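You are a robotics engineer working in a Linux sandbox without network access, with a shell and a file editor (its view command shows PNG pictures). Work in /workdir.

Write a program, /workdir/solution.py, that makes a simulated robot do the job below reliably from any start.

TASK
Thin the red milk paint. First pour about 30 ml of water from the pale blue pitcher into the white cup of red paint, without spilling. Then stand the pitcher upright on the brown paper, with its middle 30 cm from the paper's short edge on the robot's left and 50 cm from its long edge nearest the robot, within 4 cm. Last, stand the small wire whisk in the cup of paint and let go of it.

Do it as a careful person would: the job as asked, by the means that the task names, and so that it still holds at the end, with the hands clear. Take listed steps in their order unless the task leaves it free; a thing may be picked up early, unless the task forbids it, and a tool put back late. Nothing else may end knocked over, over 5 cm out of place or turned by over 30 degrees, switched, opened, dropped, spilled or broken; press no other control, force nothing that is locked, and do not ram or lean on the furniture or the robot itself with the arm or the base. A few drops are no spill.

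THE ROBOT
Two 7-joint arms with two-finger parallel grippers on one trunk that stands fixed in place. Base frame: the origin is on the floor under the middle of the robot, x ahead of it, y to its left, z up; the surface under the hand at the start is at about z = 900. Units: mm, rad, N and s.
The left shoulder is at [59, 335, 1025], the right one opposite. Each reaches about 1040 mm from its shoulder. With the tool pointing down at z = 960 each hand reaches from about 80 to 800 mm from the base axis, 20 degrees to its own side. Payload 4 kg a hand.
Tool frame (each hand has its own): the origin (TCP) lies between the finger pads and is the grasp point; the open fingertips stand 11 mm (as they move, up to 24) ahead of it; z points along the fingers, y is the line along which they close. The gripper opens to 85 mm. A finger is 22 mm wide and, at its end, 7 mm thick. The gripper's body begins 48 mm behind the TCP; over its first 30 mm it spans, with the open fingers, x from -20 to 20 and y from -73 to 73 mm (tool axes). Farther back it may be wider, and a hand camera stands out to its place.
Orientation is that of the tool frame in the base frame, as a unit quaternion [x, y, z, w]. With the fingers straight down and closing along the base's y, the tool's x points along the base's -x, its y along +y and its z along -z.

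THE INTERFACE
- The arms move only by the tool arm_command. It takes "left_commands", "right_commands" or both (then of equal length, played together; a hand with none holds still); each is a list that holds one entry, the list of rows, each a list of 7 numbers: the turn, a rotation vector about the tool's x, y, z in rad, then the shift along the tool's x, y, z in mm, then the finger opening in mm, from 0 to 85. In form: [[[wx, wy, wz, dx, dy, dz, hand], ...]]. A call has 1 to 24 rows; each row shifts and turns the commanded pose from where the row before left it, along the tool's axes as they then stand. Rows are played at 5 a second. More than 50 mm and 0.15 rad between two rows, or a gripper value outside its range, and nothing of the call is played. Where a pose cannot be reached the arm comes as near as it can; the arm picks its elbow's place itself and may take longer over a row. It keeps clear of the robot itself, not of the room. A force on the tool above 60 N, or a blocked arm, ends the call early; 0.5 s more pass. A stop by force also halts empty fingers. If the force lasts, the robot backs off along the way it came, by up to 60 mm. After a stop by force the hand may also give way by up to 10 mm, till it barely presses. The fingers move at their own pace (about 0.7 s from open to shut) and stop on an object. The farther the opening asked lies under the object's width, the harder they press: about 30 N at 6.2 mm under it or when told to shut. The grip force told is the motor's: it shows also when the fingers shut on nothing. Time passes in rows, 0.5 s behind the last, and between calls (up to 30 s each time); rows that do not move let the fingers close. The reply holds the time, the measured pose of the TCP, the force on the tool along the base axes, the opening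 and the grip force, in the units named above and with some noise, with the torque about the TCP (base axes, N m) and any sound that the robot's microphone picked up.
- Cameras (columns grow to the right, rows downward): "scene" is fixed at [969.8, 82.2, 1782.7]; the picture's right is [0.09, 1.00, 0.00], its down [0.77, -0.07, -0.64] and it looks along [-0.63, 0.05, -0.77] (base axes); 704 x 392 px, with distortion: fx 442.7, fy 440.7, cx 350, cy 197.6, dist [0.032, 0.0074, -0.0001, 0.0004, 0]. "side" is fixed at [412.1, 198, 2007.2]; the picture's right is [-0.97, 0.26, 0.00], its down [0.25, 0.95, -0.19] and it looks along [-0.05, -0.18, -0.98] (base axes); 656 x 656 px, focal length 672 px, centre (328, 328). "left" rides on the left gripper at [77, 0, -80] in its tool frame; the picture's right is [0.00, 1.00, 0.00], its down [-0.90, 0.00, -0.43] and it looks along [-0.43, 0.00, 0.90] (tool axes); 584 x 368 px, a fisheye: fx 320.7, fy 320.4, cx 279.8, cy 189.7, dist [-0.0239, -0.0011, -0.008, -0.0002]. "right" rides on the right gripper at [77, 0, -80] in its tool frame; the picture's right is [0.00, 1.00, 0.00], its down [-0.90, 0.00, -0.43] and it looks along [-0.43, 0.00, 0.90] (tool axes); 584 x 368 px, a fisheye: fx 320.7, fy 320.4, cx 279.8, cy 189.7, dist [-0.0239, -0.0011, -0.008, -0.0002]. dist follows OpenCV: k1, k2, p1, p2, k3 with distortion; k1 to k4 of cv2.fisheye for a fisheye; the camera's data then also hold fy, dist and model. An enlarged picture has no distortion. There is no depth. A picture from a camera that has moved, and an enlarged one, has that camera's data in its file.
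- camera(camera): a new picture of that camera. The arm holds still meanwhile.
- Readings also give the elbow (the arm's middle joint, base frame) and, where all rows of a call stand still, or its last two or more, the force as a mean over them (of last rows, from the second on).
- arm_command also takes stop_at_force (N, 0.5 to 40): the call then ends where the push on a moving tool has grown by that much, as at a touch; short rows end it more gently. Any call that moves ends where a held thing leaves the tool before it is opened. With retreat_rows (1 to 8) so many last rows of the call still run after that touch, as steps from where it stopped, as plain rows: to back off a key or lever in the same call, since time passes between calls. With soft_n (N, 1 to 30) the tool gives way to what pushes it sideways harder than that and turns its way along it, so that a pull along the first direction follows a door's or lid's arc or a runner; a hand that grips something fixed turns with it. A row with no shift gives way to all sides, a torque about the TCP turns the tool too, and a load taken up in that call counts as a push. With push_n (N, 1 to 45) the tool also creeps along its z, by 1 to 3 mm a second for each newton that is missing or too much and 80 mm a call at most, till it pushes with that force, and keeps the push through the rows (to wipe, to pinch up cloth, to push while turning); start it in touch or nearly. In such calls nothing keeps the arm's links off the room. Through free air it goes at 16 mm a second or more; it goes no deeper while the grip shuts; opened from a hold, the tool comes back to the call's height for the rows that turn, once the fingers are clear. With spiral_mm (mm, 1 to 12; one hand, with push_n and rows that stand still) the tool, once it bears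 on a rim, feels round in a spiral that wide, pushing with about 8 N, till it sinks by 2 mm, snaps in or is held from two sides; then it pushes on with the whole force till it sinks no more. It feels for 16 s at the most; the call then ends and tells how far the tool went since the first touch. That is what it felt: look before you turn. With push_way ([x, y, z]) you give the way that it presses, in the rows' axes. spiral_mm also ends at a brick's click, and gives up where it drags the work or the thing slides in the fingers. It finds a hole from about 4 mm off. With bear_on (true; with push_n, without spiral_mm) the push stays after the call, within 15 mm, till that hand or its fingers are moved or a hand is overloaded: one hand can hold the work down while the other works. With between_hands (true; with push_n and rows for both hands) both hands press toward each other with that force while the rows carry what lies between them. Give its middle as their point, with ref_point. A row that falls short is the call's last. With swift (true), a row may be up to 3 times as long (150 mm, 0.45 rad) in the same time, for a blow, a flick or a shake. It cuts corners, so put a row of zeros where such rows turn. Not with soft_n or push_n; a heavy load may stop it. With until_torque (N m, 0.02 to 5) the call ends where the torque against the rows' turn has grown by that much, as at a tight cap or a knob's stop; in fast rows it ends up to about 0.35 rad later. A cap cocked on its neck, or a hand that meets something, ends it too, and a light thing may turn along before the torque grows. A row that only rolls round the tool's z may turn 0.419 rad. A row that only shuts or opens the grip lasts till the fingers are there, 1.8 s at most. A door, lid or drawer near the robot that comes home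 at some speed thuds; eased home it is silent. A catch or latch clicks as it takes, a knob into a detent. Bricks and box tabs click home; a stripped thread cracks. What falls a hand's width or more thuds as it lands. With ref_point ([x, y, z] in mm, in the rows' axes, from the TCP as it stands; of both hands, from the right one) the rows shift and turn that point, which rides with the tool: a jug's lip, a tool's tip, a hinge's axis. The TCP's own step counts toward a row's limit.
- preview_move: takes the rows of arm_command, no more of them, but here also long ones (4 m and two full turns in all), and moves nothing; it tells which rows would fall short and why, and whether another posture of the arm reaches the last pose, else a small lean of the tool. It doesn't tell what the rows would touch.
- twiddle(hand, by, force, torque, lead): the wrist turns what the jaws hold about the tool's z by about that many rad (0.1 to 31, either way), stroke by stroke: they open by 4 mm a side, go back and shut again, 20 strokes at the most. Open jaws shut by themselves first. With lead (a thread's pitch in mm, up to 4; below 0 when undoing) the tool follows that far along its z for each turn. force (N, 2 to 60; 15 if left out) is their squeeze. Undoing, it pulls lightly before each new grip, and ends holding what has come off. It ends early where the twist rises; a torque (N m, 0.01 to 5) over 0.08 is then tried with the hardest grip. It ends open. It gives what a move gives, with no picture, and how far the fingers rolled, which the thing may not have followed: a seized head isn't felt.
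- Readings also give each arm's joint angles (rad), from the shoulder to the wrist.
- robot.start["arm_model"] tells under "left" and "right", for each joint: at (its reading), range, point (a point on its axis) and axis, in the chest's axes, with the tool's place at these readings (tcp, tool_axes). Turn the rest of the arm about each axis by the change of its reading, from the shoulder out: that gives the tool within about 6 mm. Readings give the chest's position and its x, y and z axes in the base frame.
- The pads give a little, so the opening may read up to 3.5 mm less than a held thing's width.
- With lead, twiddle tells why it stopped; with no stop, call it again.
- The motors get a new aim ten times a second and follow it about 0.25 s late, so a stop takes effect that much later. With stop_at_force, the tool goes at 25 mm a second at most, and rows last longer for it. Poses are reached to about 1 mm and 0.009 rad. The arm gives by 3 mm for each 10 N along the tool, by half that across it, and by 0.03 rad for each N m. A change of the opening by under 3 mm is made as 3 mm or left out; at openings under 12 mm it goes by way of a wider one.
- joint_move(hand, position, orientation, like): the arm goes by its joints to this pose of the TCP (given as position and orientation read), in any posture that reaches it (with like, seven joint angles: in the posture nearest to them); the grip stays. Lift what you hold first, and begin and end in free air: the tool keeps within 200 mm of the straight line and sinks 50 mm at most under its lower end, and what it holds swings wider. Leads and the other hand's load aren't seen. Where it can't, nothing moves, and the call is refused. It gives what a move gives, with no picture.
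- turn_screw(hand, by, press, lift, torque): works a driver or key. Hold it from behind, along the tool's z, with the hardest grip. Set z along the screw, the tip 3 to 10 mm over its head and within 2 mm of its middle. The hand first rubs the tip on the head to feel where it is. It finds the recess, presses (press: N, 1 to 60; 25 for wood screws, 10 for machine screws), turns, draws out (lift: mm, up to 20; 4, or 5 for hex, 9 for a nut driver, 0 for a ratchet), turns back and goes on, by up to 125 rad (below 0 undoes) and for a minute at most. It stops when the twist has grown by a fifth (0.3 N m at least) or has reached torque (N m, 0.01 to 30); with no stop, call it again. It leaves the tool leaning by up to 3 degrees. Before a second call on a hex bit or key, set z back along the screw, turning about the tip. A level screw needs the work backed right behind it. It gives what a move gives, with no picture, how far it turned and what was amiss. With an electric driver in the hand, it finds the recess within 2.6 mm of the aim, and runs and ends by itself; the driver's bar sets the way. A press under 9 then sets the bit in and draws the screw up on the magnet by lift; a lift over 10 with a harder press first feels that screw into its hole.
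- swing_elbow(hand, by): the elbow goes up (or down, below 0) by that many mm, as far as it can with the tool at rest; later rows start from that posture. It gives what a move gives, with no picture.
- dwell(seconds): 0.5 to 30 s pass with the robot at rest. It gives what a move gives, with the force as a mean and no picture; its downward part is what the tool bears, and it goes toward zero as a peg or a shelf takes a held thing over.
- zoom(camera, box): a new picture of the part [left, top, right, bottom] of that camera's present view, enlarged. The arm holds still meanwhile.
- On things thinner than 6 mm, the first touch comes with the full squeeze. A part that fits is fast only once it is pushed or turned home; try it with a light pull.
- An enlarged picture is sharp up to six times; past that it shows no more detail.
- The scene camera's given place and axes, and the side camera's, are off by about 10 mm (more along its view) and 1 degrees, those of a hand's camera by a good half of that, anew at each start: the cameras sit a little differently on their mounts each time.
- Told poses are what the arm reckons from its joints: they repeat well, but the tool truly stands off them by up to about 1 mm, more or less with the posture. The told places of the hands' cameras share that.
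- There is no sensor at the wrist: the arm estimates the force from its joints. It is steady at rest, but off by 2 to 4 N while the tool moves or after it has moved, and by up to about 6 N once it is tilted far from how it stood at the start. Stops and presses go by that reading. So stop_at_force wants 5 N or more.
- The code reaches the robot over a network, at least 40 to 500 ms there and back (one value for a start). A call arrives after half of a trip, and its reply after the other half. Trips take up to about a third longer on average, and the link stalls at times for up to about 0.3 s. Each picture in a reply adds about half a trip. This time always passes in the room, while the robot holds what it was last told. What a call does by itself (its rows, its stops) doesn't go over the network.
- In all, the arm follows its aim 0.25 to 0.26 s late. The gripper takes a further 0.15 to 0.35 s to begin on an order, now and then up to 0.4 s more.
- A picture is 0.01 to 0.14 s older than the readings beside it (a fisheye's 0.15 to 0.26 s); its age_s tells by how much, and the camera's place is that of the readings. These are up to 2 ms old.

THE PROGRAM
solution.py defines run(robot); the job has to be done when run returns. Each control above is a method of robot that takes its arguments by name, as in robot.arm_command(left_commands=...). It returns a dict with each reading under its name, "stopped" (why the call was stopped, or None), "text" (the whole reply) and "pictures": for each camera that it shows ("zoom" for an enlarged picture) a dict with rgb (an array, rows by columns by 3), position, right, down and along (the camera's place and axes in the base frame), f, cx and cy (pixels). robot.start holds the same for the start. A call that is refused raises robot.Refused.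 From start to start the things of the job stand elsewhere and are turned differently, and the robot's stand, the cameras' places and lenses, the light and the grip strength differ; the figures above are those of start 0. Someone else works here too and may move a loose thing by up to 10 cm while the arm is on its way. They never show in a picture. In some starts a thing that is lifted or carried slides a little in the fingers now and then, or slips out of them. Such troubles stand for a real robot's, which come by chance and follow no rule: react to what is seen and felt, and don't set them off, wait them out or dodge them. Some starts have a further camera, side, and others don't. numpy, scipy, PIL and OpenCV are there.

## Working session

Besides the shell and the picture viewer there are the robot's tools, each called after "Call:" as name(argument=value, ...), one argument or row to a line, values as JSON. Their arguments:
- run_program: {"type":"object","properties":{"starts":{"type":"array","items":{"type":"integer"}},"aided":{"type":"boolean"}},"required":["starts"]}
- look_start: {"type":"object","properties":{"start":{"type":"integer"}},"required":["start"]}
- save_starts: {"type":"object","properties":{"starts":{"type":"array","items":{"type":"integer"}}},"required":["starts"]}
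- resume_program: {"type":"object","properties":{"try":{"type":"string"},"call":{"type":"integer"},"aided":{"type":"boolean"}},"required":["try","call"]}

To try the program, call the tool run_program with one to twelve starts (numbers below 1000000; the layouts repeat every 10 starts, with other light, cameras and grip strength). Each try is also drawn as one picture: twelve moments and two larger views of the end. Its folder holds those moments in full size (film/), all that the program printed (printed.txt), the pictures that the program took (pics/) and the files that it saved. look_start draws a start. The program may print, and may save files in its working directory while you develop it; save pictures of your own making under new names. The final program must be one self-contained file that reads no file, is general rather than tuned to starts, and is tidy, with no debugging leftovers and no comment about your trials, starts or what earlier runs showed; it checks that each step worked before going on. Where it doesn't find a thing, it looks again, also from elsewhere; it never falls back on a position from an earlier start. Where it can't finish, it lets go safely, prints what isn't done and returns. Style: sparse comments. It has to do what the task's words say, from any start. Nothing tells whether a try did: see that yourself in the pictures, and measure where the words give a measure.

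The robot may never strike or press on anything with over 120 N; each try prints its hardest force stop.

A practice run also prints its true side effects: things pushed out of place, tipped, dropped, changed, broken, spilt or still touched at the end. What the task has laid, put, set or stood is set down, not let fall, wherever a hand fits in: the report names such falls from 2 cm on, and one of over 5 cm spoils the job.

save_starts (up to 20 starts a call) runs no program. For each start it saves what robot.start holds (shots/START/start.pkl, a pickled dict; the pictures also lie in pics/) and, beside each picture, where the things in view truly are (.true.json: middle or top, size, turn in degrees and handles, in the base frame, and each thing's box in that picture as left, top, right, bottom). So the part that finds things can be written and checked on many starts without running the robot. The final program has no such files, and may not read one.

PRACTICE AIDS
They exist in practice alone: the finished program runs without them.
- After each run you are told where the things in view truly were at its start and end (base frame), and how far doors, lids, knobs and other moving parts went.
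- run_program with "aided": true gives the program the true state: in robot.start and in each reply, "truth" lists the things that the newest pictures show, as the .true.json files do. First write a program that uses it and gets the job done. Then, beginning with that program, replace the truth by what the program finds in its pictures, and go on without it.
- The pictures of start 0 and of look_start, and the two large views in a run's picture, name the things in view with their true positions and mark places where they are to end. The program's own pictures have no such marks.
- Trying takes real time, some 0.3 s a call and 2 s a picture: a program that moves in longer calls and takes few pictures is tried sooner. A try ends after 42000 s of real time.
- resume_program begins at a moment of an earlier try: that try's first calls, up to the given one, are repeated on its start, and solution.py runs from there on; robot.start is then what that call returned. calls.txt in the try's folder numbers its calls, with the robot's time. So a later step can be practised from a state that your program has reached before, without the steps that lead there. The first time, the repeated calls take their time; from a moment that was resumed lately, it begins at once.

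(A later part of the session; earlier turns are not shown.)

View /workdir/dev/sc_a.png

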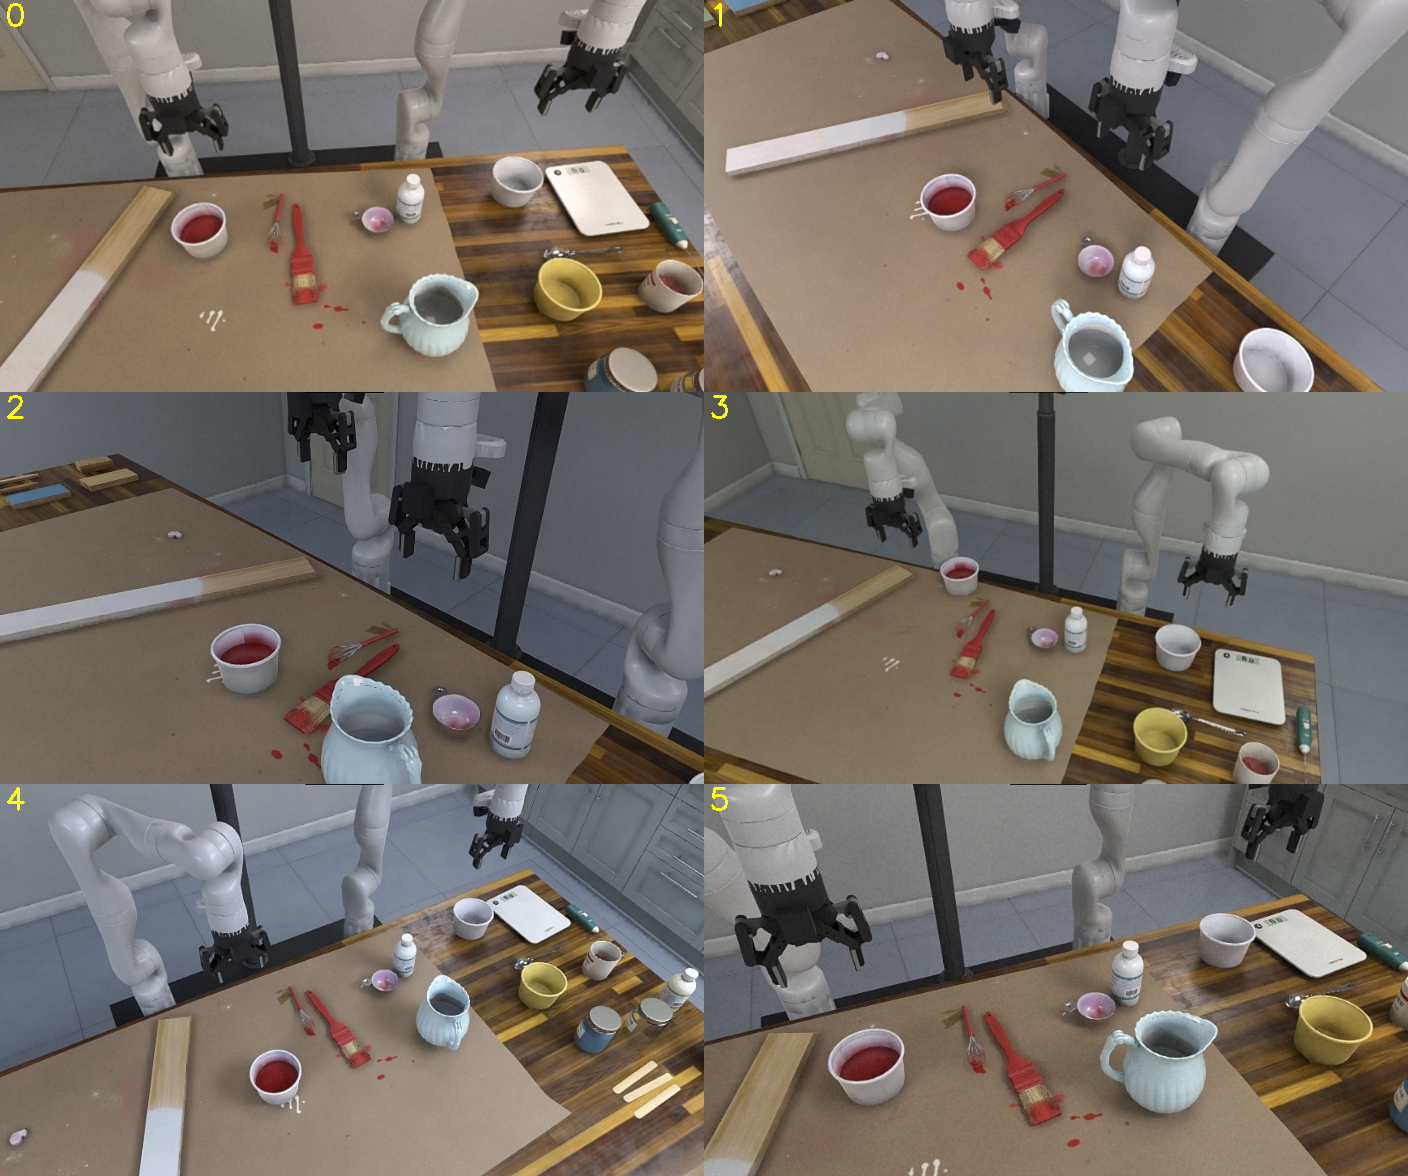

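View /workdir/dev/sc_b.png

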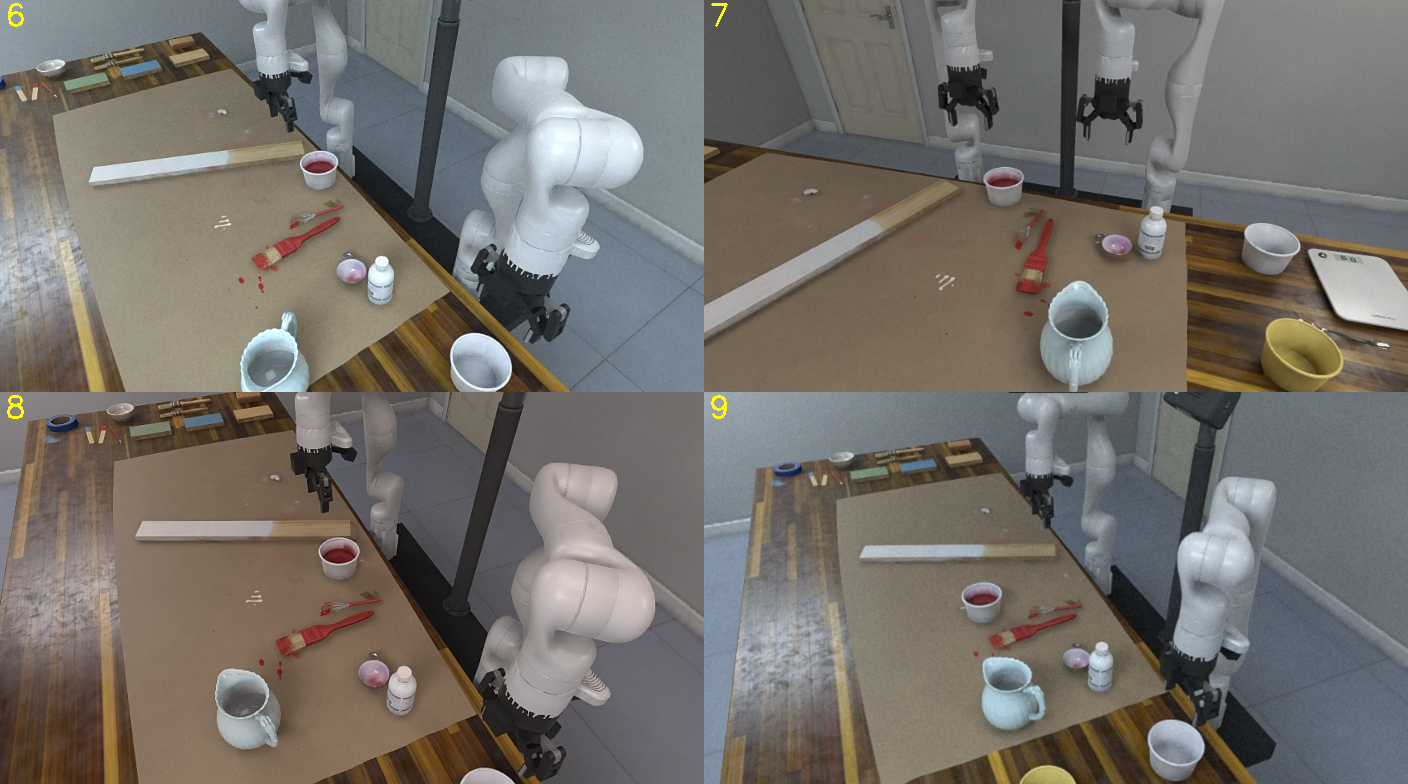

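```bash
cd /workdir; cat > dev/lib0.py <<'E'
import numpy as np, cv2, pickle, json, time
from scipy.spatial.transform import Rotation as Rot

def unit(v):
    v=np.asarray(v,float); return v/np.linalg.norm(v)
def frame(z,y):
    z=unit(z); y=unit(np.asarray(y,float)-z*np.dot(y,z)); return np.column_stack([np.cross(y,z),y,z])
def rv(v): return Rot.from_rotvec(v).as_matrix()
class Bot:
    def __init__(s,robot):
        s.r=robot; s.last=robot.start; s.log=[]
        s.open={h:min(85,s.last[h+'_opening']) for h in('left','right')}
    def pose(s,h):
        return np.array(s.last[h+'_position'],float),Rot.from_quat(s.last[h+'_orientation']).as_matrix()
    def call(s,name,**k):
        r=getattr(s.r,name)(**k)
        if 'left_position' in r or 'right_position' in r: s.last={**s.last,**r}
        s.log.append((name,k,r))
        return r
    def rows(s,h,p0,R0,p,R,step=40,turn=.12,n=None):
        w=Rot.from_matrix(R0.T@R).as_rotvec()
        n=n or max(1,int(np.ceil(max(np.linalg.norm(p-p0)/step,np.linalg.norm(w)/turn))))
        out=[];Rc=R0
        for i in range(n):
            out.append([*(w/n),*(Rc.T@(p-p0)/n),s.open[h]]); Rc=Rc@rv(w/n)
        return [[float(x) for x in r] for r in out]
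    def move(s,h,p,R=None,step=40,turn=.12,n=None,**k):
        p0,R0=s.pose(h); R=R0 if R is None else R
        rows=s.rows(h,p0,R0,np.asarray(p,float),R,step,turn,n)
        for i in range(0,len(rows),24):
            r=s.call('arm_command',**{h+'_commands':[rows[i:i+24]]},**k)
            if r['stopped']: print('stopped',r['stopped']); break
        p1,R1=s.pose(h)
        print('move',h,np.round(p),'err',np.round(p1-p,1),round(np.degrees(np.linalg.norm(Rot.from_matrix(R1.T@R).as_rotvec())),2),'F',s.last[h+'_contact_force'],'M',s.last[h+'_moment'])
        return r
    def grip(s,h,w,n=3):
        s.open[h]=w
        r=s.call('arm_command',**{h+'_commands':[[[0,0,0,0,0,0,w]]*n]})
        print('grip',r[h+'_opening'],r[h+'_finger_force'],'F',s.last[h+'_contact_force'],'M',s.last[h+'_moment'])
        return r
    def jmove(s,h,p,R,**k):
        return s.call('joint_move',hand=h,position=[float(x) for x in p],orientation=[float(x) for x in Rot.from_matrix(R).as_quat()],**k)
    def save(s,name='log.pkl'):
        pickle.dump(s.log,open(name,'wb'))
def project(c,P):
    P=np.atleast_2d(P).astype(float)-c['position']
    x,y,z=P@c['right'],P@c['down'],P@c['along']
    m=c.get('model'); fy=c.get('fy',c['f'])
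    if m=='fisheye':
        r=np.hypot(x,y)+1e-9; t=np.arctan2(r,z); k=c['dist']
        td=t*(1+k[0]*t**2+k[1]*t**4+k[2]*t**6+k[3]*t**8); a,b=x/r*td,y/r*td
    else:
        a,b=x/z,y/z
        if m=='radial':
            k1,k2,p1,p2,k3=c['dist']; r2=a*a+b*b; g=1+k1*r2+k2*r2**2+k3*r2**3
            a,b=a*g+2*p1*a*b+p2*(r2+2*a*a),b*g+p1*(r2+2*b*b)+2*p2*a*b
    return np.stack([c['cx']+c['f']*a,c['cy']+fy*b],-1)
def zoom_at(b,cam,pic,P,rad):
    u=project(pic,P)[0]; d=np.linalg.norm(P-pic['position']); r=pic['f']*rad/d
    H,W=pic['rgb'].shape[:2]
    box=[int(max(0,u[0]-r)),int(max(0,u[1]-r)),int(min(W,u[0]+r)),int(min(H,u[1]+r))]
    return b.call('zoom',camera=cam,box=box)
def truth(r,name):
    for t in r.get('truth',[]) if isinstance(r.get('truth'),list) else r['truth']['things']:
        if t['name']==name: return t
E
cat > dev/e1.py <<'E'
def run(robot):
    b=Bot(robot)
    print(type(robot.start['truth']), str(robot.start['truth'])[:300])
    pit=truth(robot.start,'pale blue pitcher'); P=np.array(pit['centre'])
    cup=truth(robot.start,'paint cup'); C=np.array(cup['centre'])
    W=np.array(truth(robot.start,'mini whisk')['centre'])
    for cam in('scene','side'):
        pic=robot.start['pictures'][cam]
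        for X,r in((P,130),(C,90),(W,110)):
            z=zoom_at(b,cam,pic,X,r)
    print(z['text']); print({k:v for k,v in z['pictures']['zoom'].items() if k!='rgb'},z['pictures']['zoom']['rgb'].shape)
    p,R=b.pose('left')
    r=b.move('left',[P[0]-60,P[1]+60,1260])
    print(r['text'],list(r['pictures']))
    print(r['truth'])
    r=b.call('camera',camera='left'); print(r['text'])
    z=zoom_at(b,'left',r['pictures']['left'],P,130)
    print({k:v for k,v in z['pictures']['zoom'].items() if k!='rgb'},z['pictures']['zoom']['rgb'].shape)
    print(b.call('preview_move',left_commands=[[[0,0,0,-500,0,0,85]]])) 
    print(b.call('preview_move',left_commands=[[[0,0,0,50,0,0,85],[0,0,3,0,0,0,85]]])) 
    print(b.call('dwell',seconds=1)['text'])
    b.save()
E
cat dev/lib0.py dev/e1.py > solution.py
```

```text
(no output)
```

Call:
run_program(
  starts=[5],
  aided=true,
)

```text
start 5: the program ran to its end; ended at 10 s after 12 calls; force stops 0; side effects: none; picture: runs/002_start5/film.png
truly, at the start (base frame, mm): pale blue pitcher middle [552.0, 197.0, 978.0], turned 75.0 degrees; paint cup middle [357.0, -229.0, 938.0], turned -89.0 degrees; papered table top top [540.0, -350.0, 900.0], turned -90.0 degrees; mini whisk middle [316.0, -49.0, 912.0], turned -6.0 degrees; white mixing cup middle [280.0, 545.0, 938.0], turned -90.0 degrees; bottle cap middle [326.0, 273.0, 1030.0], turned -28.0 degrees; kitchen scale tare button middle [238.0, 679.0, 919.0], slid to -0.0 (shut 0.0, open 2.0); powder spoon middle [475.0, 650.0, 909.0], turned -87.0 degrees; kitchen scale middle [320.0, 740.0, 909.0], turned -86.0 degrees; kraft paper sheet middle [534.0, -366.0, 900.0], its own corners [[172.0, 361.0, 900.0], [165.0, -1089.0, 900.0], [887.0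, -1094.0, 900.0], [888.0, 385.0, 900.0]], 100% lying open; yellow mixing cup middle [580.0, 550.0, 938.0], turned -90.0 degrees; bonding agent bottle middle [326.0, 273.0, 967.0], turned -28.0 degrees; half-painted board middle [504.0, -475.0, 910.0], turned -21.0 degrees; two-inch paint brush middle [405.0, 7.0, 907.0], turned 4.0 degrees; powder tub middle [590.0, 760.0, 943.0], turned -55.0 degrees; mixer switch middle [424.0, 872.0, 933.0], slid to 0.0 (shut 0.0, open 12.0)
truly, at the end (base frame, mm): pale blue pitcher middle [552.0, 197.0, 978.0], turned 75.0 degrees; paint cup middle [357.0, -229.0, 938.0], turned -89.0 degrees; papered table top top [540.0, -350.0, 900.0], turned -90.0 degrees; mini whisk middle [316.0, -49.0, 912.0], turned -6.0 degrees; bottle cap middle [326.0, 273.0, 1030.0], turned -28.0 degrees; bonding agent bottle middle [326.0, 273.0, 967.0], turned -28.0 degrees; kraft paper sheet middle [534.0, -366.0, 900.0], its own corners [[172.0, 361.0, 900.0], [165.0, -1089.0, 900.0], [887.0, -1094.0, 900.0], [888.0, 385.0, 900.0]], 100% lying open; used measuring scoop middle [356.0, 181.0, 918.0], turned -90.0 degrees; half-painted board middle [504.0, -475.0, 910.0], turned -21.0 degrees; two-inch paint brush middle [405.0, 7.0, 907.0], turned 4.0 degrees; yellow mixing cup middle [580.0, 550.0, 938.0], turned -90.0 degrees
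truly, parts that move: kitchen scale tare button slides from 0 (shut) to 2 (open) mm: -0 at the start, -0 to -0 on the way, -0 at the end; mixer switch slides from 0 (shut) to 12 (open) mm: 0 at the start, 0 to 0 on the way, 0 at the end
6.0], 'yaw': 75.0, 'tilt': 0, 'foot_top_z': [900.0, 1056.0], 'handles': [[531.0, 117.0, 1000.0]]}, {'name': 'paint cup', 'centre': [357.0, -229.0, 938.0], 'size': [114.0, 111.0, 75.0], 'yaw': -89.0, 'tilt': 0, 'foot_top_z': [900.0, 976.0]}, {'name': 'papered table top', 'top': [540.0, -350.0, 900.0], 'size': [1380.0, 700.0], 'yaw': -90.0}, {'name': 'mini whisk', 'centre': [316.0, -49.0, 912.0], 'size': [173.0, 33.0, 32.0], 'yaw': -6.0, 'tilt': 4, 'foot_top_z': [889.0, 934.0]}, {'name': 'bottle cap', 'centre': [326.0, 273.0, 1030.0], 'size': [30.0, 30.0, 16.0], 'yaw': -28.0, 'tilt': 0, 'foot_top_z': [1022.0, 1038.0]}, {'name': 'bonding agent bottle', 'centre': [326.0, 273.0, 967.0], 'size': [59.0, 59.0, 133.0], 'yaw': -28.0, 'tilt': 0, 'foot_top_z': [900.0, 1033.0]}, {'name': 'kraft paper sheet', 'centre': [534.0, -366.0, 900.0], 'corners': [[887.0, -1094.0, 900.0], [888.0, 385.0, 900.0], [172.0, 361.0, 900.0], [165.0, -1089.0, 900.0]], 'top_z': 900.0, 'own_corners': [[172.0, 361.0, 900.0], [165.0, -1089.0, 900.0], [887.0, -1094.0, 900.0], [888.0, 385.0, 900.0]], 'lies_open': 1.0}, {'name': 'used measuring scoop', 'centre': [356.0, 181.0, 918.0], 'size': [98.0, 75.0, 36.0], 'yaw': -90.0, 'tilt': 0, 'foot_top_z': [900.0, 936.0]}, {'name': 'half-painted board', 'centre': [504.0, -475.0, 910.0], 'size': [701.0, 80.0, 19.0], 'yaw': -21.0, 'tilt': 0, 'foot_top_z': [900.0, 919.0]}, {'name': 'two-inch paint brush', 'centre': [405.0, 7.0, 907.0], 'size': [274.0, 52.0, 14.0], 'yaw': 4.0, 'tilt': 0, 'foot_top_z': [900.0, 914.0]}, {'name': 'yellow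 mixing cup', 'centre': [580.0, 550.0, 938.0], 'size': [114.0, 111.0, 75.0], 'yaw': -90.0, 'tilt': 0, 'foot_top_z': [900.0, 975.0]}], 'pictures': {}}
time: 10.0
left_position: [476.2, 286.4, 1252.4]
left_orientation: [0.0, 1.0, 0.002, 0.0]
left_contact_force: [1.4, 0.0, 0.0]
left_mean force: [1.42, 0.03, -0.02]
left_moment: [-0.11, 0.38, -0.01]
left_opening: 85.2
left_finger_force: 0.1
left_joint angles: [0.454, 0.353, 0.677, 0.798, -0.243, 2.051, -3.063]
left_elbow: [196.9, 271.2, 1418.0]
right_position: [388.5, -246.7, 1186.1]
right_orientation: [0.001, 1.0, 0.001, 0.001]
right_contact_force: [0.3, -0.5, 0.3]
right_mean force: [0.23, -0.46, 0.35]
right_moment: [0.09, 0.07, 0.0]
right_opening: 85.2
right_finger_force: 0.1
right_joint angles: [2.176, -0.342, 1.463, 1.37, 0.349, 1.794, 2.499]
right_elbow: [146.2, -435.2, 1423.1]
chest position: [0.0, 0.1, 1024.8]
chest axes: [[1.0, 0.0, 0.0], [0.0, 1.0, 0.0], [0.0, 0.0, 1.0]]
```

```bash
cd /workdir; ls runs/002_start5 runs/002_start5/pics; cat runs/002_start5/calls.txt | cut -c1-200; cut -c1-700 runs/002_start5/printed.txt | grep -v "^left_\|^right_\|^chest"
```

```text
runs/002_start5:
calls.txt
film
film.png
log.pkl
pics
printed.txt
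solution.py

runs/002_start5/pics:
000_left.json
000_left.png
000_right.json
000_right.png
000_scene.json
000_scene.png
000_side.json
000_side.png
001_zoom.json
001_zoom.png
002_zoom.json
002_zoom.png
003_zoom.json
003_zoom.png
004_zoom.json
004_zoom.png
005_zoom.json
005_zoom.png
006_zoom.json
006_zoom.png
009_left.json
009_left.png
010_zoom.json
010_zoom.png
1 0.2 s zoom
2 0.8 s zoom
3 1.4 s zoom
4 1.9 s zoom
5 2.6 s zoom
6 3.1 s zoom
7 6.2 s arm_command
8 6.5 s camera
9 7.1 s zoom
10 7.6 s preview_move
11 8.1 s preview_move
12 10.0 s dwell
<class 'list'> [{'name': 'pale blue pitcher', 'centre': [552.0, 197.0, 978.0], 'size': [182.0, 134.0, 156.0], 'yaw': 75.0, 'tilt': 0, 'foot_top_z': [900.0, 1056.0], 'handles': [[531.0, 117.0, 1000.0]]}, {'name': 'paint cup', 'centre': [357.0, -229.0, 938.0], 'size': [114.0, 111.0, 75.0], 'yaw': -89.0, 'tilt': 0, '
4.56 times; it has an f, cx and cy of its own
{'position': array([ 245.5,  444.2, 1932.8]), 'right': array([-0.9691, -0.2468,  0.    ]), 'down': array([-0.213 ,  0.8366, -0.5047]), 'along': array([ 0.1245, -0.4891, -0.8633]), 'f': 3373.6, 'cx': 170.8, 'cy': 68.3, 'age_s': 0.093} (656, 656, 3)
move left [ 492.  257. 1260.] err [-15.7  29.   -7.6] 0.26 F [1.3, 0.1, 0.0] M [-0.13, 0.37, 0.0]
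time: 6.2
left hand out of reach, approached as far as the arm can: row 9 (row 9: joint 6, 7 at its end (1 is at the shoulder); short by 34.0 mm and 0.0 rad)
left joints allow a turn about the tool's z of: [6.283, 0.0]
[{'name': 'pale blue pitcher', 'centre': [552.0, 197.0, 978.0], 'size': [182.0, 134.0, 156.0], 'yaw': 75.0, 'tilt': 0, 'foot_top_z': [900.0, 1056.0], 'handles': [[531.0, 117.0, 1000.0]]}, {'name': 'paint cup', 'centre': [357.0, -229.0, 938.0], 'size': [114.0, 111.0, 75.0], 'yaw': -89.0, 'tilt': 0, 'foot_top_z': [900.0, 976.0]}, {'name': 'papered table top', 'top': [540.0, -350.0, 900.0], 'size': [1380.0, 700.0], 'yaw': -90.0}, {'name': 'mini whisk', 'centre': [316.0, -49.0, 912.0], 'size': [173.0, 33.0, 32.0], 'yaw': -6.0, 'tilt': 4, 'foot_top_z': [889.0, 934.0]}, {'name': 'bottle cap', 'centre': [326.0, 273.0, 1030.0], 'size': [30.0, 30.0, 16.0], 'yaw': -28.0, 'tilt': 0, 'foot_top_z': [1022
taken
{'position': array([ 399.3,  286.7, 1331.8]), 'right': array([1.e-04, 1.e+00, 5.e-03]), 'down': array([ 0.9027, -0.0022,  0.4301]), 'along': array([ 0.4301,  0.0045, -0.9027]), 'f': 744.0, 'cx': 507.5, 'cy': 328.9, 'age_s': 0.25} (584, 584, 3)
{'stopped': None, 'text': 'left hand would fall short: row 1 (row 1: joint 6, 7 at its end (1 is at the shoulder); short by 491.0 mm and 0.017 rad; no clear posture reaches the last pose from here)', 'left hand would fall short': 'row 1 (row 1: joint 6, 7 at its end (1 is at the shoulder); short by 491.0 mm and 0.017 rad; no clear posture reaches the last pose from here)', 'truth': [{'name': 'pale blue pitcher', 'centre': [552.0, 197.0, 978.0], 'size': [182.0, 134.0, 156.0], 'yaw': 75.0, 'tilt': 0, 'foot_top_z': [900.0, 1056.0], 'handles': [[531.0, 117.0, 1000.0]]}, {'name': 'paint cup', 'centre': [357.0, -229.0, 938.0], 'size':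 [114.0, 111.0, 75.0], 'yaw': -89.0, 'tilt': 0, 'foot_top_z': [9
{'stopped': None, 'text': 'every row is in reach', 'every row is in reach': '', 'truth': [{'name': 'pale blue pitcher', 'centre': [552.0, 197.0, 978.0], 'size': [182.0, 134.0, 156.0], 'yaw': 75.0, 'tilt': 0, 'foot_top_z': [900.0, 1056.0], 'handles': [[531.0, 117.0, 1000.0]]}, {'name': 'paint cup', 'centre': [357.0, -229.0, 938.0], 'size': [114.0, 111.0, 75.0], 'yaw': -89.0, 'tilt': 0, 'foot_top_z': [900.0, 976.0]}, {'name': 'papered table top', 'top': [540.0, -350.0, 900.0], 'size': [1380.0, 700.0], 'yaw': -90.0}, {'name': 'mini whisk', 'centre': [316.0, -49.0, 912.0], 'size': [173.0, 33.0, 32.0], 'yaw': -6.0, 'tilt': 4, 'foot_top_z': [889.0, 934.0]}, {'name': 'bottle cap', 'centre': [326.0,
time: 10.0
```

```bash
cd /workdir; cat > dev/mont.py <<'E'
import sys,cv2,numpy as np
# mont.py out cols size files...
out,cols,size=sys.argv[1],int(sys.argv[2]),int(sys.argv[3])
ims=[]
for f in sys.argv[4:]:
    im=cv2.imread(f); s=size/im.shape[1]
    im=cv2.resize(im,None,fx=s,fy=s,interpolation=cv2.INTER_AREA if s<1 else cv2.INTER_CUBIC)[:,:size]
    cv2.putText(im,f.split('/')[-1][:-4],(3,14),0,.45,(0,255,255),1); ims.append(im)
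rows=[]
for i in range(0,len(ims),cols):
    r=ims[i:i+cols]; H=max(x.shape[0] for x in r); R=np.zeros((H,size*cols,3),np.uint8)
    for j,x in enumerate(r): R[:x.shape[0],j*size:j*size+x.shape[1]]=x
    rows.append(R)
cv2.imwrite(out,np.vstack(rows))
E
P=runs/002_start5/pics; python3 dev/mont.py dev/m.png 3 500 $P/001_zoom.png $P/002_zoom.png $P/003_zoom.png $P/004_zoom.png $P/010_zoom.png $P/006_zoom.png
```

```text
(no output)
```

View /workdir/dev/m.png

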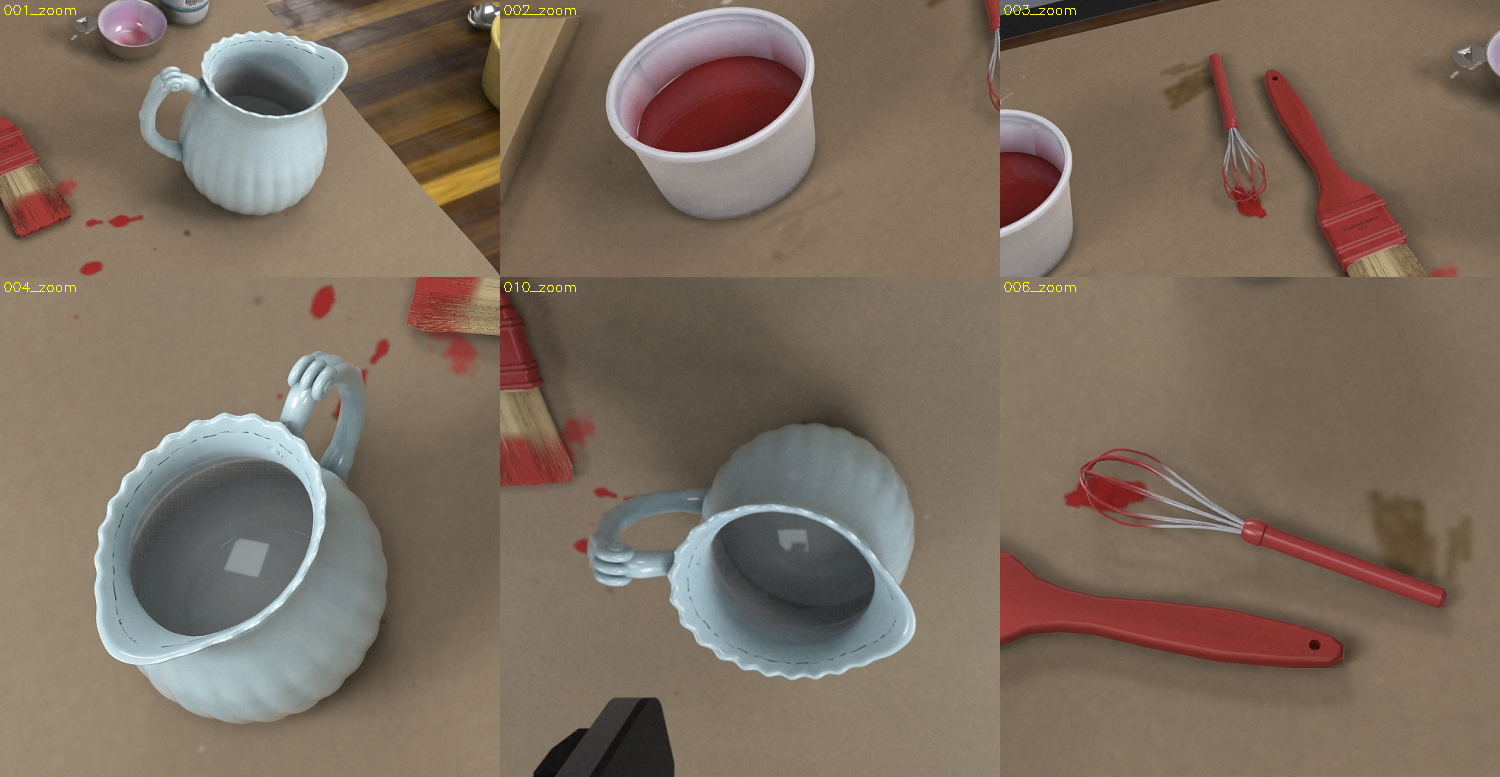

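```bash
cd /workdir; cat > dev/kin.py <<'E'
class Arm:
    def __init__(s,start,h):
        m=start['arm_model'][h]; s.h=h
        c=np.array(start['chest position']); A=np.array(start['chest axes']).T
        s.at=np.array(m['at']); s.lo,s.hi=np.array(m['range']).T
        s.pt=np.array(m['point'])@A.T+c; ax=np.array(m['axis'])@A.T; s.ax=ax/np.linalg.norm(ax,axis=1)[:,None]
        s.tcp=A@np.array(m['tcp'])+c; s.R0=Rot.from_matrix(A@np.array(m['tool_axes']).T).as_matrix()
        s.K=np.array([[[0,-a[2],a[1]],[a[2],0,-a[0]],[-a[1],a[0],0]] for a in s.ax]); s.K2=s.K@s.K
    def fk(s,q):
        d=q-s.at; E=np.eye(3)+np.sin(d)[:,None,None]*s.K+(1-np.cos(d))[:,None,None]*s.K2
        R=np.eye(3); t=np.zeros(3); P=np.empty((7,3)); A=np.empty((7,3))
        for i in range(7):
            P[i]=R@s.pt[i]+t; A[i]=R@s.ax[i]
            R=R@E[i]; t=P[i]-R@s.pt[i]
        return R@s.tcp+t,R@s.R0,P,A
    def ik(s,p,R,q,it=60,margin=.03):
        q=np.array(q,float)
        for _ in range(it):
            p1,R1,P,A=s.fk(q)
            e=np.r_[(p-p1)/300,Rot.from_matrix(R@R1.T).as_rotvec()]
            n=np.linalg.norm(e)
            if n<2e-3: return q
            J=np.vstack([np.cross(A,p1-P).T/300,A.T])
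            e*=min(1,.5/n)
            for _ in range(3):
                dq=J.T@np.linalg.solve(J@J.T+.002*np.eye(6),e)
                bad=((q<=s.lo+margin+1e-6)&(dq<0))|((q>=s.hi-margin-1e-6)&(dq>0))
                if not bad.any(): break
                J[:,bad]=0
            q=np.clip(q+dq,s.lo+margin,s.hi-margin)
        return None
E
cat > dev/t1.py <<'E'
exec(open('dev/lib0.py').read()); exec(open('dev/kin.py').read())
st=pickle.load(open('shots/5/start.pkl','rb'))
log=pickle.load(open('runs/002_start5/log.pkl','rb'))
np.set_printoptions(precision=3,suppress=True)
for h in('left','right'):
    a=Arm(st,h); r=log[-1][2]
    p,R,P,A=a.fk(np.array(r[h+'_joint angles'])); print(p,r[h+'_position'],Rot.from_matrix(R).as_quat(),P[3],r[h+'_elbow'])
    p,R,P,A=a.fk(np.zeros(7)); print(p,'\n',R,'\n',np.c_[P,A])
for s in range(20):
    d=pickle.load(open(f'shots/{s}/start.pkl','rb')); print(s,list(d['pictures']),d['left_joint angles'],d['right_joint angles'],[ (p['rgb'].shape[:2],p['f'],p.get('model')) for c,p in d['pictures'].items() if c in('scene','left')])
E
python3 dev/t1.py
```

```text
[ 476.275  286.412 1252.587] [476.2, 286.4, 1252.4] [ 0.     1.     0.002 -0.   ] [ 197.141  270.681 1418.21 ] [196.9, 271.2, 1418.0]
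[  59.958  328.768 2069.361] 
 [[-1. -0.  0.]
 [ 0. -1.  0.]
 [ 0.  0.  1.]] 
 [[  60.066  330.088  896.4      0.       0.      -1.   ]
 [  60.044  335.481 1024.8      0.       1.       0.   ]
 [  60.064  341.821 1235.222    0.      -0.       1.   ]
 [  60.095  335.416 1445.555    0.       1.      -0.   ]
 [  60.112  329.09  1653.937    0.       0.       1.   ]
 [  60.111  328.913 1759.859    0.       1.      -0.   ]
 [  60.019  328.743 1927.26     0.       0.       1.   ]]
[ 388.334 -247.02  1186.135] [388.5, -246.7, 1186.1] [0.002 1.    0.001 0.001] [ 145.869 -434.791 1423.258] [146.2, -435.2, 1423.1]
[  59.836 -328.61  2069.464] 
 [[-1. -0. -0.]
 [ 0. -1.  0.]
 [-0.  0.  1.]] 
 [[  59.934 -329.912  896.4      0.       0.       1.   ]
 [  59.966 -335.294 1024.8      0.       1.       0.   ]
 [  59.924 -341.685 1235.231    0.      -0.      -1.   ]
 [  59.863 -335.288 1445.514    0.       1.      -0.   ]
 [  59.867 -328.918 1654.015    0.      -0.      -1.   ]
 [  59.782 -328.758 1759.963    0.       1.      -0.   ]
 [  59.811 -328.593 1927.463    0.      -0.      -1.   ]]
0 ['scene', 'right', 'left', 'side'] [-0.243, 0.113, 0.546, 1.189, -0.061, 1.855, -2.374] [0.538, 0.017, 0.026, 1.395, -0.009, 1.73, 2.623] [((392, 704), 442.7, 'radial'), ((368, 584), 320.7, 'fisheye')]
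1 ['scene', 'right', 'left', 'side'] [1.061, -0.113, 0.546, 1.367, 0.061, 1.871, 2.642] [0.63, 0.183, -0.037, 1.206, 0.009, 1.752, 2.478] [((392, 704), 453.2, 'radial'), ((368, 584), 320.7, 'fisheye')]
2 ['scene', 'right', 'left', 'side'] [0.675, 0.209, -0.005, 1.171, 0.0, 1.759, 2.461] [1.721, -0.19, 1.009, 1.306, 0.171, 1.932, 2.482] [((392, 704), 521.6, 'radial'), ((368, 584), 320.7, 'fisheye')]
3 ['scene', 'right', 'left', 'side'] [-0.086, 0.094, 0.641, 1.328, -0.056, 1.738, -2.428] [-0.899, 0.279, -1.503, 1.342, 0.284, 1.772, 2.597] [((392, 704), 521.6, 'radial'), ((368, 584), 320.7, 'fisheye')]
4 ['scene', 'right', 'left', 'side'] [-0.424, 0.091, 0.443, 1.321, -0.038, 1.738, -2.283] [0.571, 0.086, -0.007, 1.321, 0.0, 1.735, 2.564] [((392, 704), 521.6, 'radial'), ((368, 584), 320.7, 'fisheye')]
5 ['scene', 'right', 'left', 'side'] [-0.182, 0.094, 0.548, 1.325, -0.045, 1.738, -2.421] [2.178, -0.342, 1.463, 1.37, 0.349, 1.794, 2.499] [((392, 704), 521.2, 'radial'), ((368, 584), 320.7, 'fisheye')]
6 ['scene', 'right', 'left', 'side'] [-0.396, 0.106, 0.426, 1.203, -0.047, 1.838, -2.33] [0.574, 0.044, 0.035, 1.367, -0.002, 1.733, 2.601] [((392, 704), 422.9, 'radial'), ((368, 584), 320.7, 'fisheye')]
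7 ['scene', 'right', 'left', 'side'] [0.478, -0.016, -0.01, 1.428, -0.003, 1.73, 2.649] [0.545, 0.058, -0.009, 1.351, 0.0, 1.733, 2.587] [((392, 704), 399.8, 'radial'), ((368, 584), 320.7, 'fisheye')]
8 ['scene', 'right', 'left', 'side'] [-0.426, 0.103, 0.438, 1.229, -0.044, 1.819, -2.29] [0.627, 0.192, -0.033, 1.101, 0.007, 1.848, 2.485] [((392, 704), 450.3, 'radial'), ((368, 584), 320.7, 'fisheye')]
9 ['scene', 'right', 'left', 'side'] [-0.122, 0.094, 0.649, 1.328, -0.059, 1.74, -2.381] [0.49, -0.023, 0.005, 1.433, 0.0, 1.731, 2.656] [((392, 704), 521.6, 'radial'), ((368, 584), 320.7, 'fisheye')]
10 ['scene', 'right', 'left', 'side'] [0.461, 0.188, -0.237, 1.077, 0.045, 1.883, 2.461] [0.492, 0.033, -0.042, 1.379, 0.002, 1.731, 2.608] [((392, 704), 516.8, 'radial'), ((368, 584), 320.7, 'fisheye')]
11 ['scene', 'right', 'left', 'side'] [0.824, -0.073, 0.347, 1.368, 0.026, 1.843, 2.67] [0.592, 0.112, -0.009, 1.292, 0.002, 1.738, 2.541] [((392, 704), 453.9, 'radial'), ((368, 584), 320.7, 'fisheye')]
12 ['scene', 'right', 'left', 'side'] [0.667, 0.182, 0.012, 1.206, -0.002, 1.754, 2.487] [2.143, -0.342, 1.436, 1.379, 0.347, 1.796, 2.51] [((392, 704), 473.2, 'radial'), ((368, 584), 320.7, 'fisheye')]
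13 ['scene', 'right', 'left', 'side'] [-0.056, 0.094, 0.675, 1.328, -0.059, 1.74, -2.423] [0.789, -0.031, 0.312, 1.279, 0.01, 1.892, 2.669] [((392, 704), 521.6, 'radial'), ((368, 584), 320.7, 'fisheye')]
14 ['scene', 'right', 'left', 'side'] [-0.197, 0.096, 0.709, 1.328, -0.065, 1.74, -2.248] [0.574, 0.042, 0.035, 1.368, -0.002, 1.731, 2.601] [((392, 704), 477.3, 'radial'), ((368, 584), 320.7, 'fisheye')]
15 ['scene', 'right', 'left', 'side'] [0.757, 0.227, 0.11, 1.084, -0.026, 1.834, 2.48] [0.511, 0.012, 0.012, 1.283, 0.0, 1.847, 2.642] [((392, 704), 368.3, 'radial'), ((368, 584), 320.7, 'fisheye')]
16 ['scene', 'right', 'left', 'side'] [-0.323, 0.091, 0.494, 1.323, -0.044, 1.738, -2.334] [0.607, 0.141, -0.021, 1.257, 0.003, 1.745, 2.513] [((392, 704), 409.9, 'radial'), ((368, 584), 320.7, 'fisheye')]
17 ['scene', 'right', 'left', 'side'] [0.466, -0.024, -0.021, 1.433, 0.0, 1.731, 2.658] [0.576, 0.134, -0.049, 1.265, 0.007, 1.744, 2.517] [((392, 704), 450.5, 'radial'), ((368, 584), 320.7, 'fisheye')]
18 ['scene', 'right', 'left', 'side'] [-0.396, 0.113, 0.485, 1.182, -0.054, 1.859, -2.279] [0.592, 0.103, 0.0, 1.3, 0.0, 1.738, 2.55] [((392, 704), 480.4, 'radial'), ((368, 584), 320.7, 'fisheye')]
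19 ['scene', 'right', 'left', 'side'] [0.55, 0.127, -0.058, 1.162, 0.007, 1.852, 2.538] [0.51, 0.065, -0.033, 1.216, 0.002, 1.862, 2.599] [((392, 704), 413.1, 'radial'), ((368, 584), 320.7, 'fisheye')]
```

```bash
cd /workdir; cat >> dev/kin.py <<'E'
CAM_P=np.array([77.,0,-80]); CAM_R=np.column_stack([[0,1,0],unit([-.9025,0,-.4308]),unit([-.4308,0,.9025])])
HAND=np.array([[0,45,15],[0,-45,15],[0,75,-50],[0,-75,-50],[95,25,-80],[95,-25,-80],[0,0,-140],[-45,0,-200],[45,0,-200],[0,45,-200],[0,-45,-200]],float)
def tool_for_cam(c,look,roll):
    z=unit(look-c); x=np.cross(z,[0,0,1.]) if abs(z[2])<.99 else np.array([0,1.,0]); x=unit(x)
    Rc=rv(z*roll)@np.column_stack([x,np.cross(z,x),z]); R=Rc@CAM_R.T
    return c-R@CAM_P,R
def lowest(a,q):
    p,R,P,A=a.fk(q); return min((HAND@R.T+p)[:,2].min(),P[3:6,2].min()-55)
def solve_all(a,p,R,q0,n=12,rng=np.random.default_rng(0)):
    out=[]
    for i in range(n):
        s=q0 if i==0 else np.r_[rng.uniform(-1.5,1.5),rng.uniform(0,1.2),rng.uniform(-1.2,1.2),rng.uniform(.6,2),rng.uniform(-2.8,2.8),rng.uniform(-1.9,1.9),rng.uniform(-3,3)]
        q=a.ik(p,R,s,margin=.1)
        if q is not None: out.append(q)
    return out
def go_view(b,a,c,look,zmin=1075):
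    h=a.h; q0=np.array(b.last[h+'_joint angles']); C=[]
    for roll in np.arange(0,6.28,.785):
        p,R=tool_for_cam(c,look,roll)
        for q in solve_all(a,p,R,q0,4):
            if min(lowest(a,q0+(q-q0)*t) for t in np.linspace(0,1,12))>zmin: C.append((np.linalg.norm(q-q0),p,R,q))
    C.sort(key=lambda x:x[0])
    for _,p,R,q in C[:5]:
        try:
            r=b.jmove(h,p,R,like=[float(x) for x in q]); print('view',np.round(c),np.round(q,2),r[h+'_joint angles'],r['stopped'],r['time']); return True
        except Exception as e: print('refused',e)
    print('no view',c); return False
E
cat > dev/e2.py <<'E'
def run(robot):
    b=Bot(robot)
    pit=truth(robot.start,'pale blue pitcher'); P=np.array(pit['centre']); yaw=np.radians(pit['yaw'])
    L,Rr=Arm(robot.start,'left'),Arm(robot.start,'right')
    def shot(h):
        r=b.call('camera',camera=h); zoom_at(b,h,r['pictures'][h],P,125)
    for az,el,d in ((90,80,380),(90,55,380),(90,35,380),(90,22,400),(45,25,380),(0,25,380),(0,50,350),(-45,30,350),(-60,50,300)):
        az=yaw+np.radians(az); el=np.radians(el)
        if go_view(b,L,P+d*np.array([np.cos(az)*np.cos(el),np.sin(az)*np.cos(el),np.sin(el)]),P): shot('left')
    go_view(b,L,np.array([300,560,1350.]),np.array([400,560,900.]))
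    for az,el,d in ((180,50,380),(180,22,400),(135,22,400),(110,22,400),(215,25,380)):
        az=yaw+np.radians(az); el=np.radians(el)
        if go_view(b,Rr,P+d*np.array([np.cos(az)*np.cos(el),np.sin(az)*np.cos(el),np.sin(el)]),P): shot('right')
    b.save()
E
cat dev/lib0.py dev/kin.py dev/e2.py > solution.py
```

```text
(no output)
```

Call:
run_program(
  starts=[0],
  aided=true,
)

```text
start 0: the program ran to its end; ended at 63 s after 28 calls; force stops 0; side effects: none; picture: runs/003_start0/film.png
truly, at the start (base frame, mm): pale blue pitcher middle [627.0, 249.0, 978.0], turned 99.0 degrees; paint cup middle [358.0, -216.0, 938.0], turned -148.0 degrees; papered table top top [540.0, -350.0, 900.0], turned -90.0 degrees; mini whisk middle [316.0, -49.0, 912.0], turned -6.0 degrees; white mixing cup middle [280.0, 545.0, 938.0], turned -90.0 degrees; bottle cap middle [326.0, 273.0, 1030.0], turned -28.0 degrees; kitchen scale tare button middle [238.0, 679.0, 919.0], slid to -0.0 (shut 0.0, open 2.0); two-inch paint brush middle [405.0, 7.0, 907.0], turned 4.0 degrees; powder spoon middle [475.0, 650.0, 909.0], turned -87.0 degrees; kitchen scale middle [320.0, 740.0, 909.0], turned -86.0 degrees; yellow mixing cup middle [580.0, 550.0, 938.0], turned -90.0 degrees; bonding agent bottle middle [326.0, 273.0, 967.0], turned -28.0 degrees; kraft paper sheet middle [534.0, -366.0, 900.0], its own corners [[172.0, 361.0, 900.0], [165.0, -1089.0, 900.0], [887.0, -1094.0, 900.0], [888.0, 385.0, 900.0]], 100% lying open; powder tub middle [590.0, 760.0, 943.0], turned -55.0 degrees; mixer switch middle [424.0, 872.0, 933.0], slid to 0.0 (shut 0.0, open 12.0); half-painted board middle [504.0, -474.0, 910.0], turned -21.0 degrees
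truly, at the end (base frame, mm): pale blue pitcher middle [627.0, 249.0, 978.0], turned 99.0 degrees; paint cup middle [358.0, -216.0, 938.0], turned -148.0 degrees; papered table top top [540.0, -350.0, 900.0], turned -90.0 degrees; mini whisk middle [316.0, -49.0, 912.0], turned -6.0 degrees; bottle cap middle [326.0, 273.0, 1030.0], turned -28.0 degrees; used measuring scoop middle [356.0, 181.0, 918.0], turned -90.0 degrees; bonding agent bottle middle [326.0, 273.0, 967.0], turned -28.0 degrees; two-inch paint brush middle [405.0, 7.0, 907.0], turned 4.0 degrees; white mixing cup middle [280.0, 545.0, 938.0], turned -90.0 degrees; kitchen scale tare button middle [238.0, 679.0, 919.0], slid to -0.0 (shut 0.0, open 2.0); powder spoon middle [475.0, 650.0, 909.0], turned -87.0 degrees; kitchen scale middle [320.0, 740.0, 909.0], turned -86.0 degrees; yellow mixing cup middle [580.0, 550.0, 938.0], turned -90.0 degrees
truly, parts that move: kitchen scale tare button slides from 0 (shut) to 2 (open) mm: -0 at the start, -0 to -0 on the way, -0 at the end; mixer switch slides from 0 (shut) to 12 (open) mm: 0 at the start, 0 to 0 on the way, 0 at the end
view [ 562.  239. 1352.] [ 0.48  0.34 -0.12  0.98  0.61  1.66 -1.46] [0.499, 0.333, -0.091, 0.981, 0.597, 1.653, -1.452] None 3.8
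view [ 412.  215. 1289.] [ 0.79  0.23 -0.03  1.35  0.74  1.63 -2.67] [0.801, 0.223, -0.016, 1.36, 0.742, 1.628, -2.674] None 9.6
view [ 320.  200. 1196.] [ 2.24  0.33  1.15  2.25  1.15  1.18 -2.95] [2.21, 0.312, 1.105, 2.253, 1.15, 1.197, -2.964] None 15.7
no view [ 260.6925269   190.98259589 1127.84263737]
no view [ 348.3770073   451.43145348 1138.59493946]
view [ 573.  589. 1139.] [ 2.19 -1.12  1.35  0.69  0.68  1.94 -1.88] [2.189, -1.117, 1.36, 0.696, 0.665, 1.937, -1.878] None 22.3
view [ 592.  471. 1246.] [ 2.11 -0.88  1.19  1.21  0.87  1.62 -1.56] [2.091, -0.855, 1.23, 1.216, 0.827, 1.583, -1.536] None 26.0
no view [ 805.16293616  494.22024423 1153.        ]
no view [ 776.86193848  370.35580497 1207.81333294]
view [ 300.  560. 1350.] [ 1.26 -0.5   0.73  1.54  0.89  1.93 -1.87] [1.15, -0.461, 0.721, 1.539, 0.841, 1.868, -1.813] None 31.5
view [ 665.    8. 1269.] [ 0.12  0.93 -0.13  0.59 -1.04  1.57  1.51] [0.11, 0.941, -0.164, 0.572, -1.009, 1.564, 1.496] None 36.0
view [ 685. -117. 1128.] [ 0.22  0.97  0.29  0.32 -1.01  1.8  -1.75] [0.213, 0.972, 0.239, 0.316, -0.97, 1.794, -1.751] None 47.8
view [ 409.  -51. 1128.] [ 0.73  0.12  0.15  1.75 -0.46  0.61 -2.5 ] [0.742, 0.124, 0.162, 1.749, -0.452, 0.613, -2.505] None 53.8
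view [ 303.   69. 1128.] [ 0.93  0.21 -0.28  1.65 -2.42 -0.8  -1.06] [0.904, 0.215, -0.304, 1.646, -2.416, -0.805, -1.065] None 61.8
no view [ 866.23823038    1.26156022 1138.59493946]
```

```bash
cd /workdir; python3 dev/mont.py dev/m.png 3 480 runs/003_start0/pics/*zoom.png
```

```text
(no output)
```

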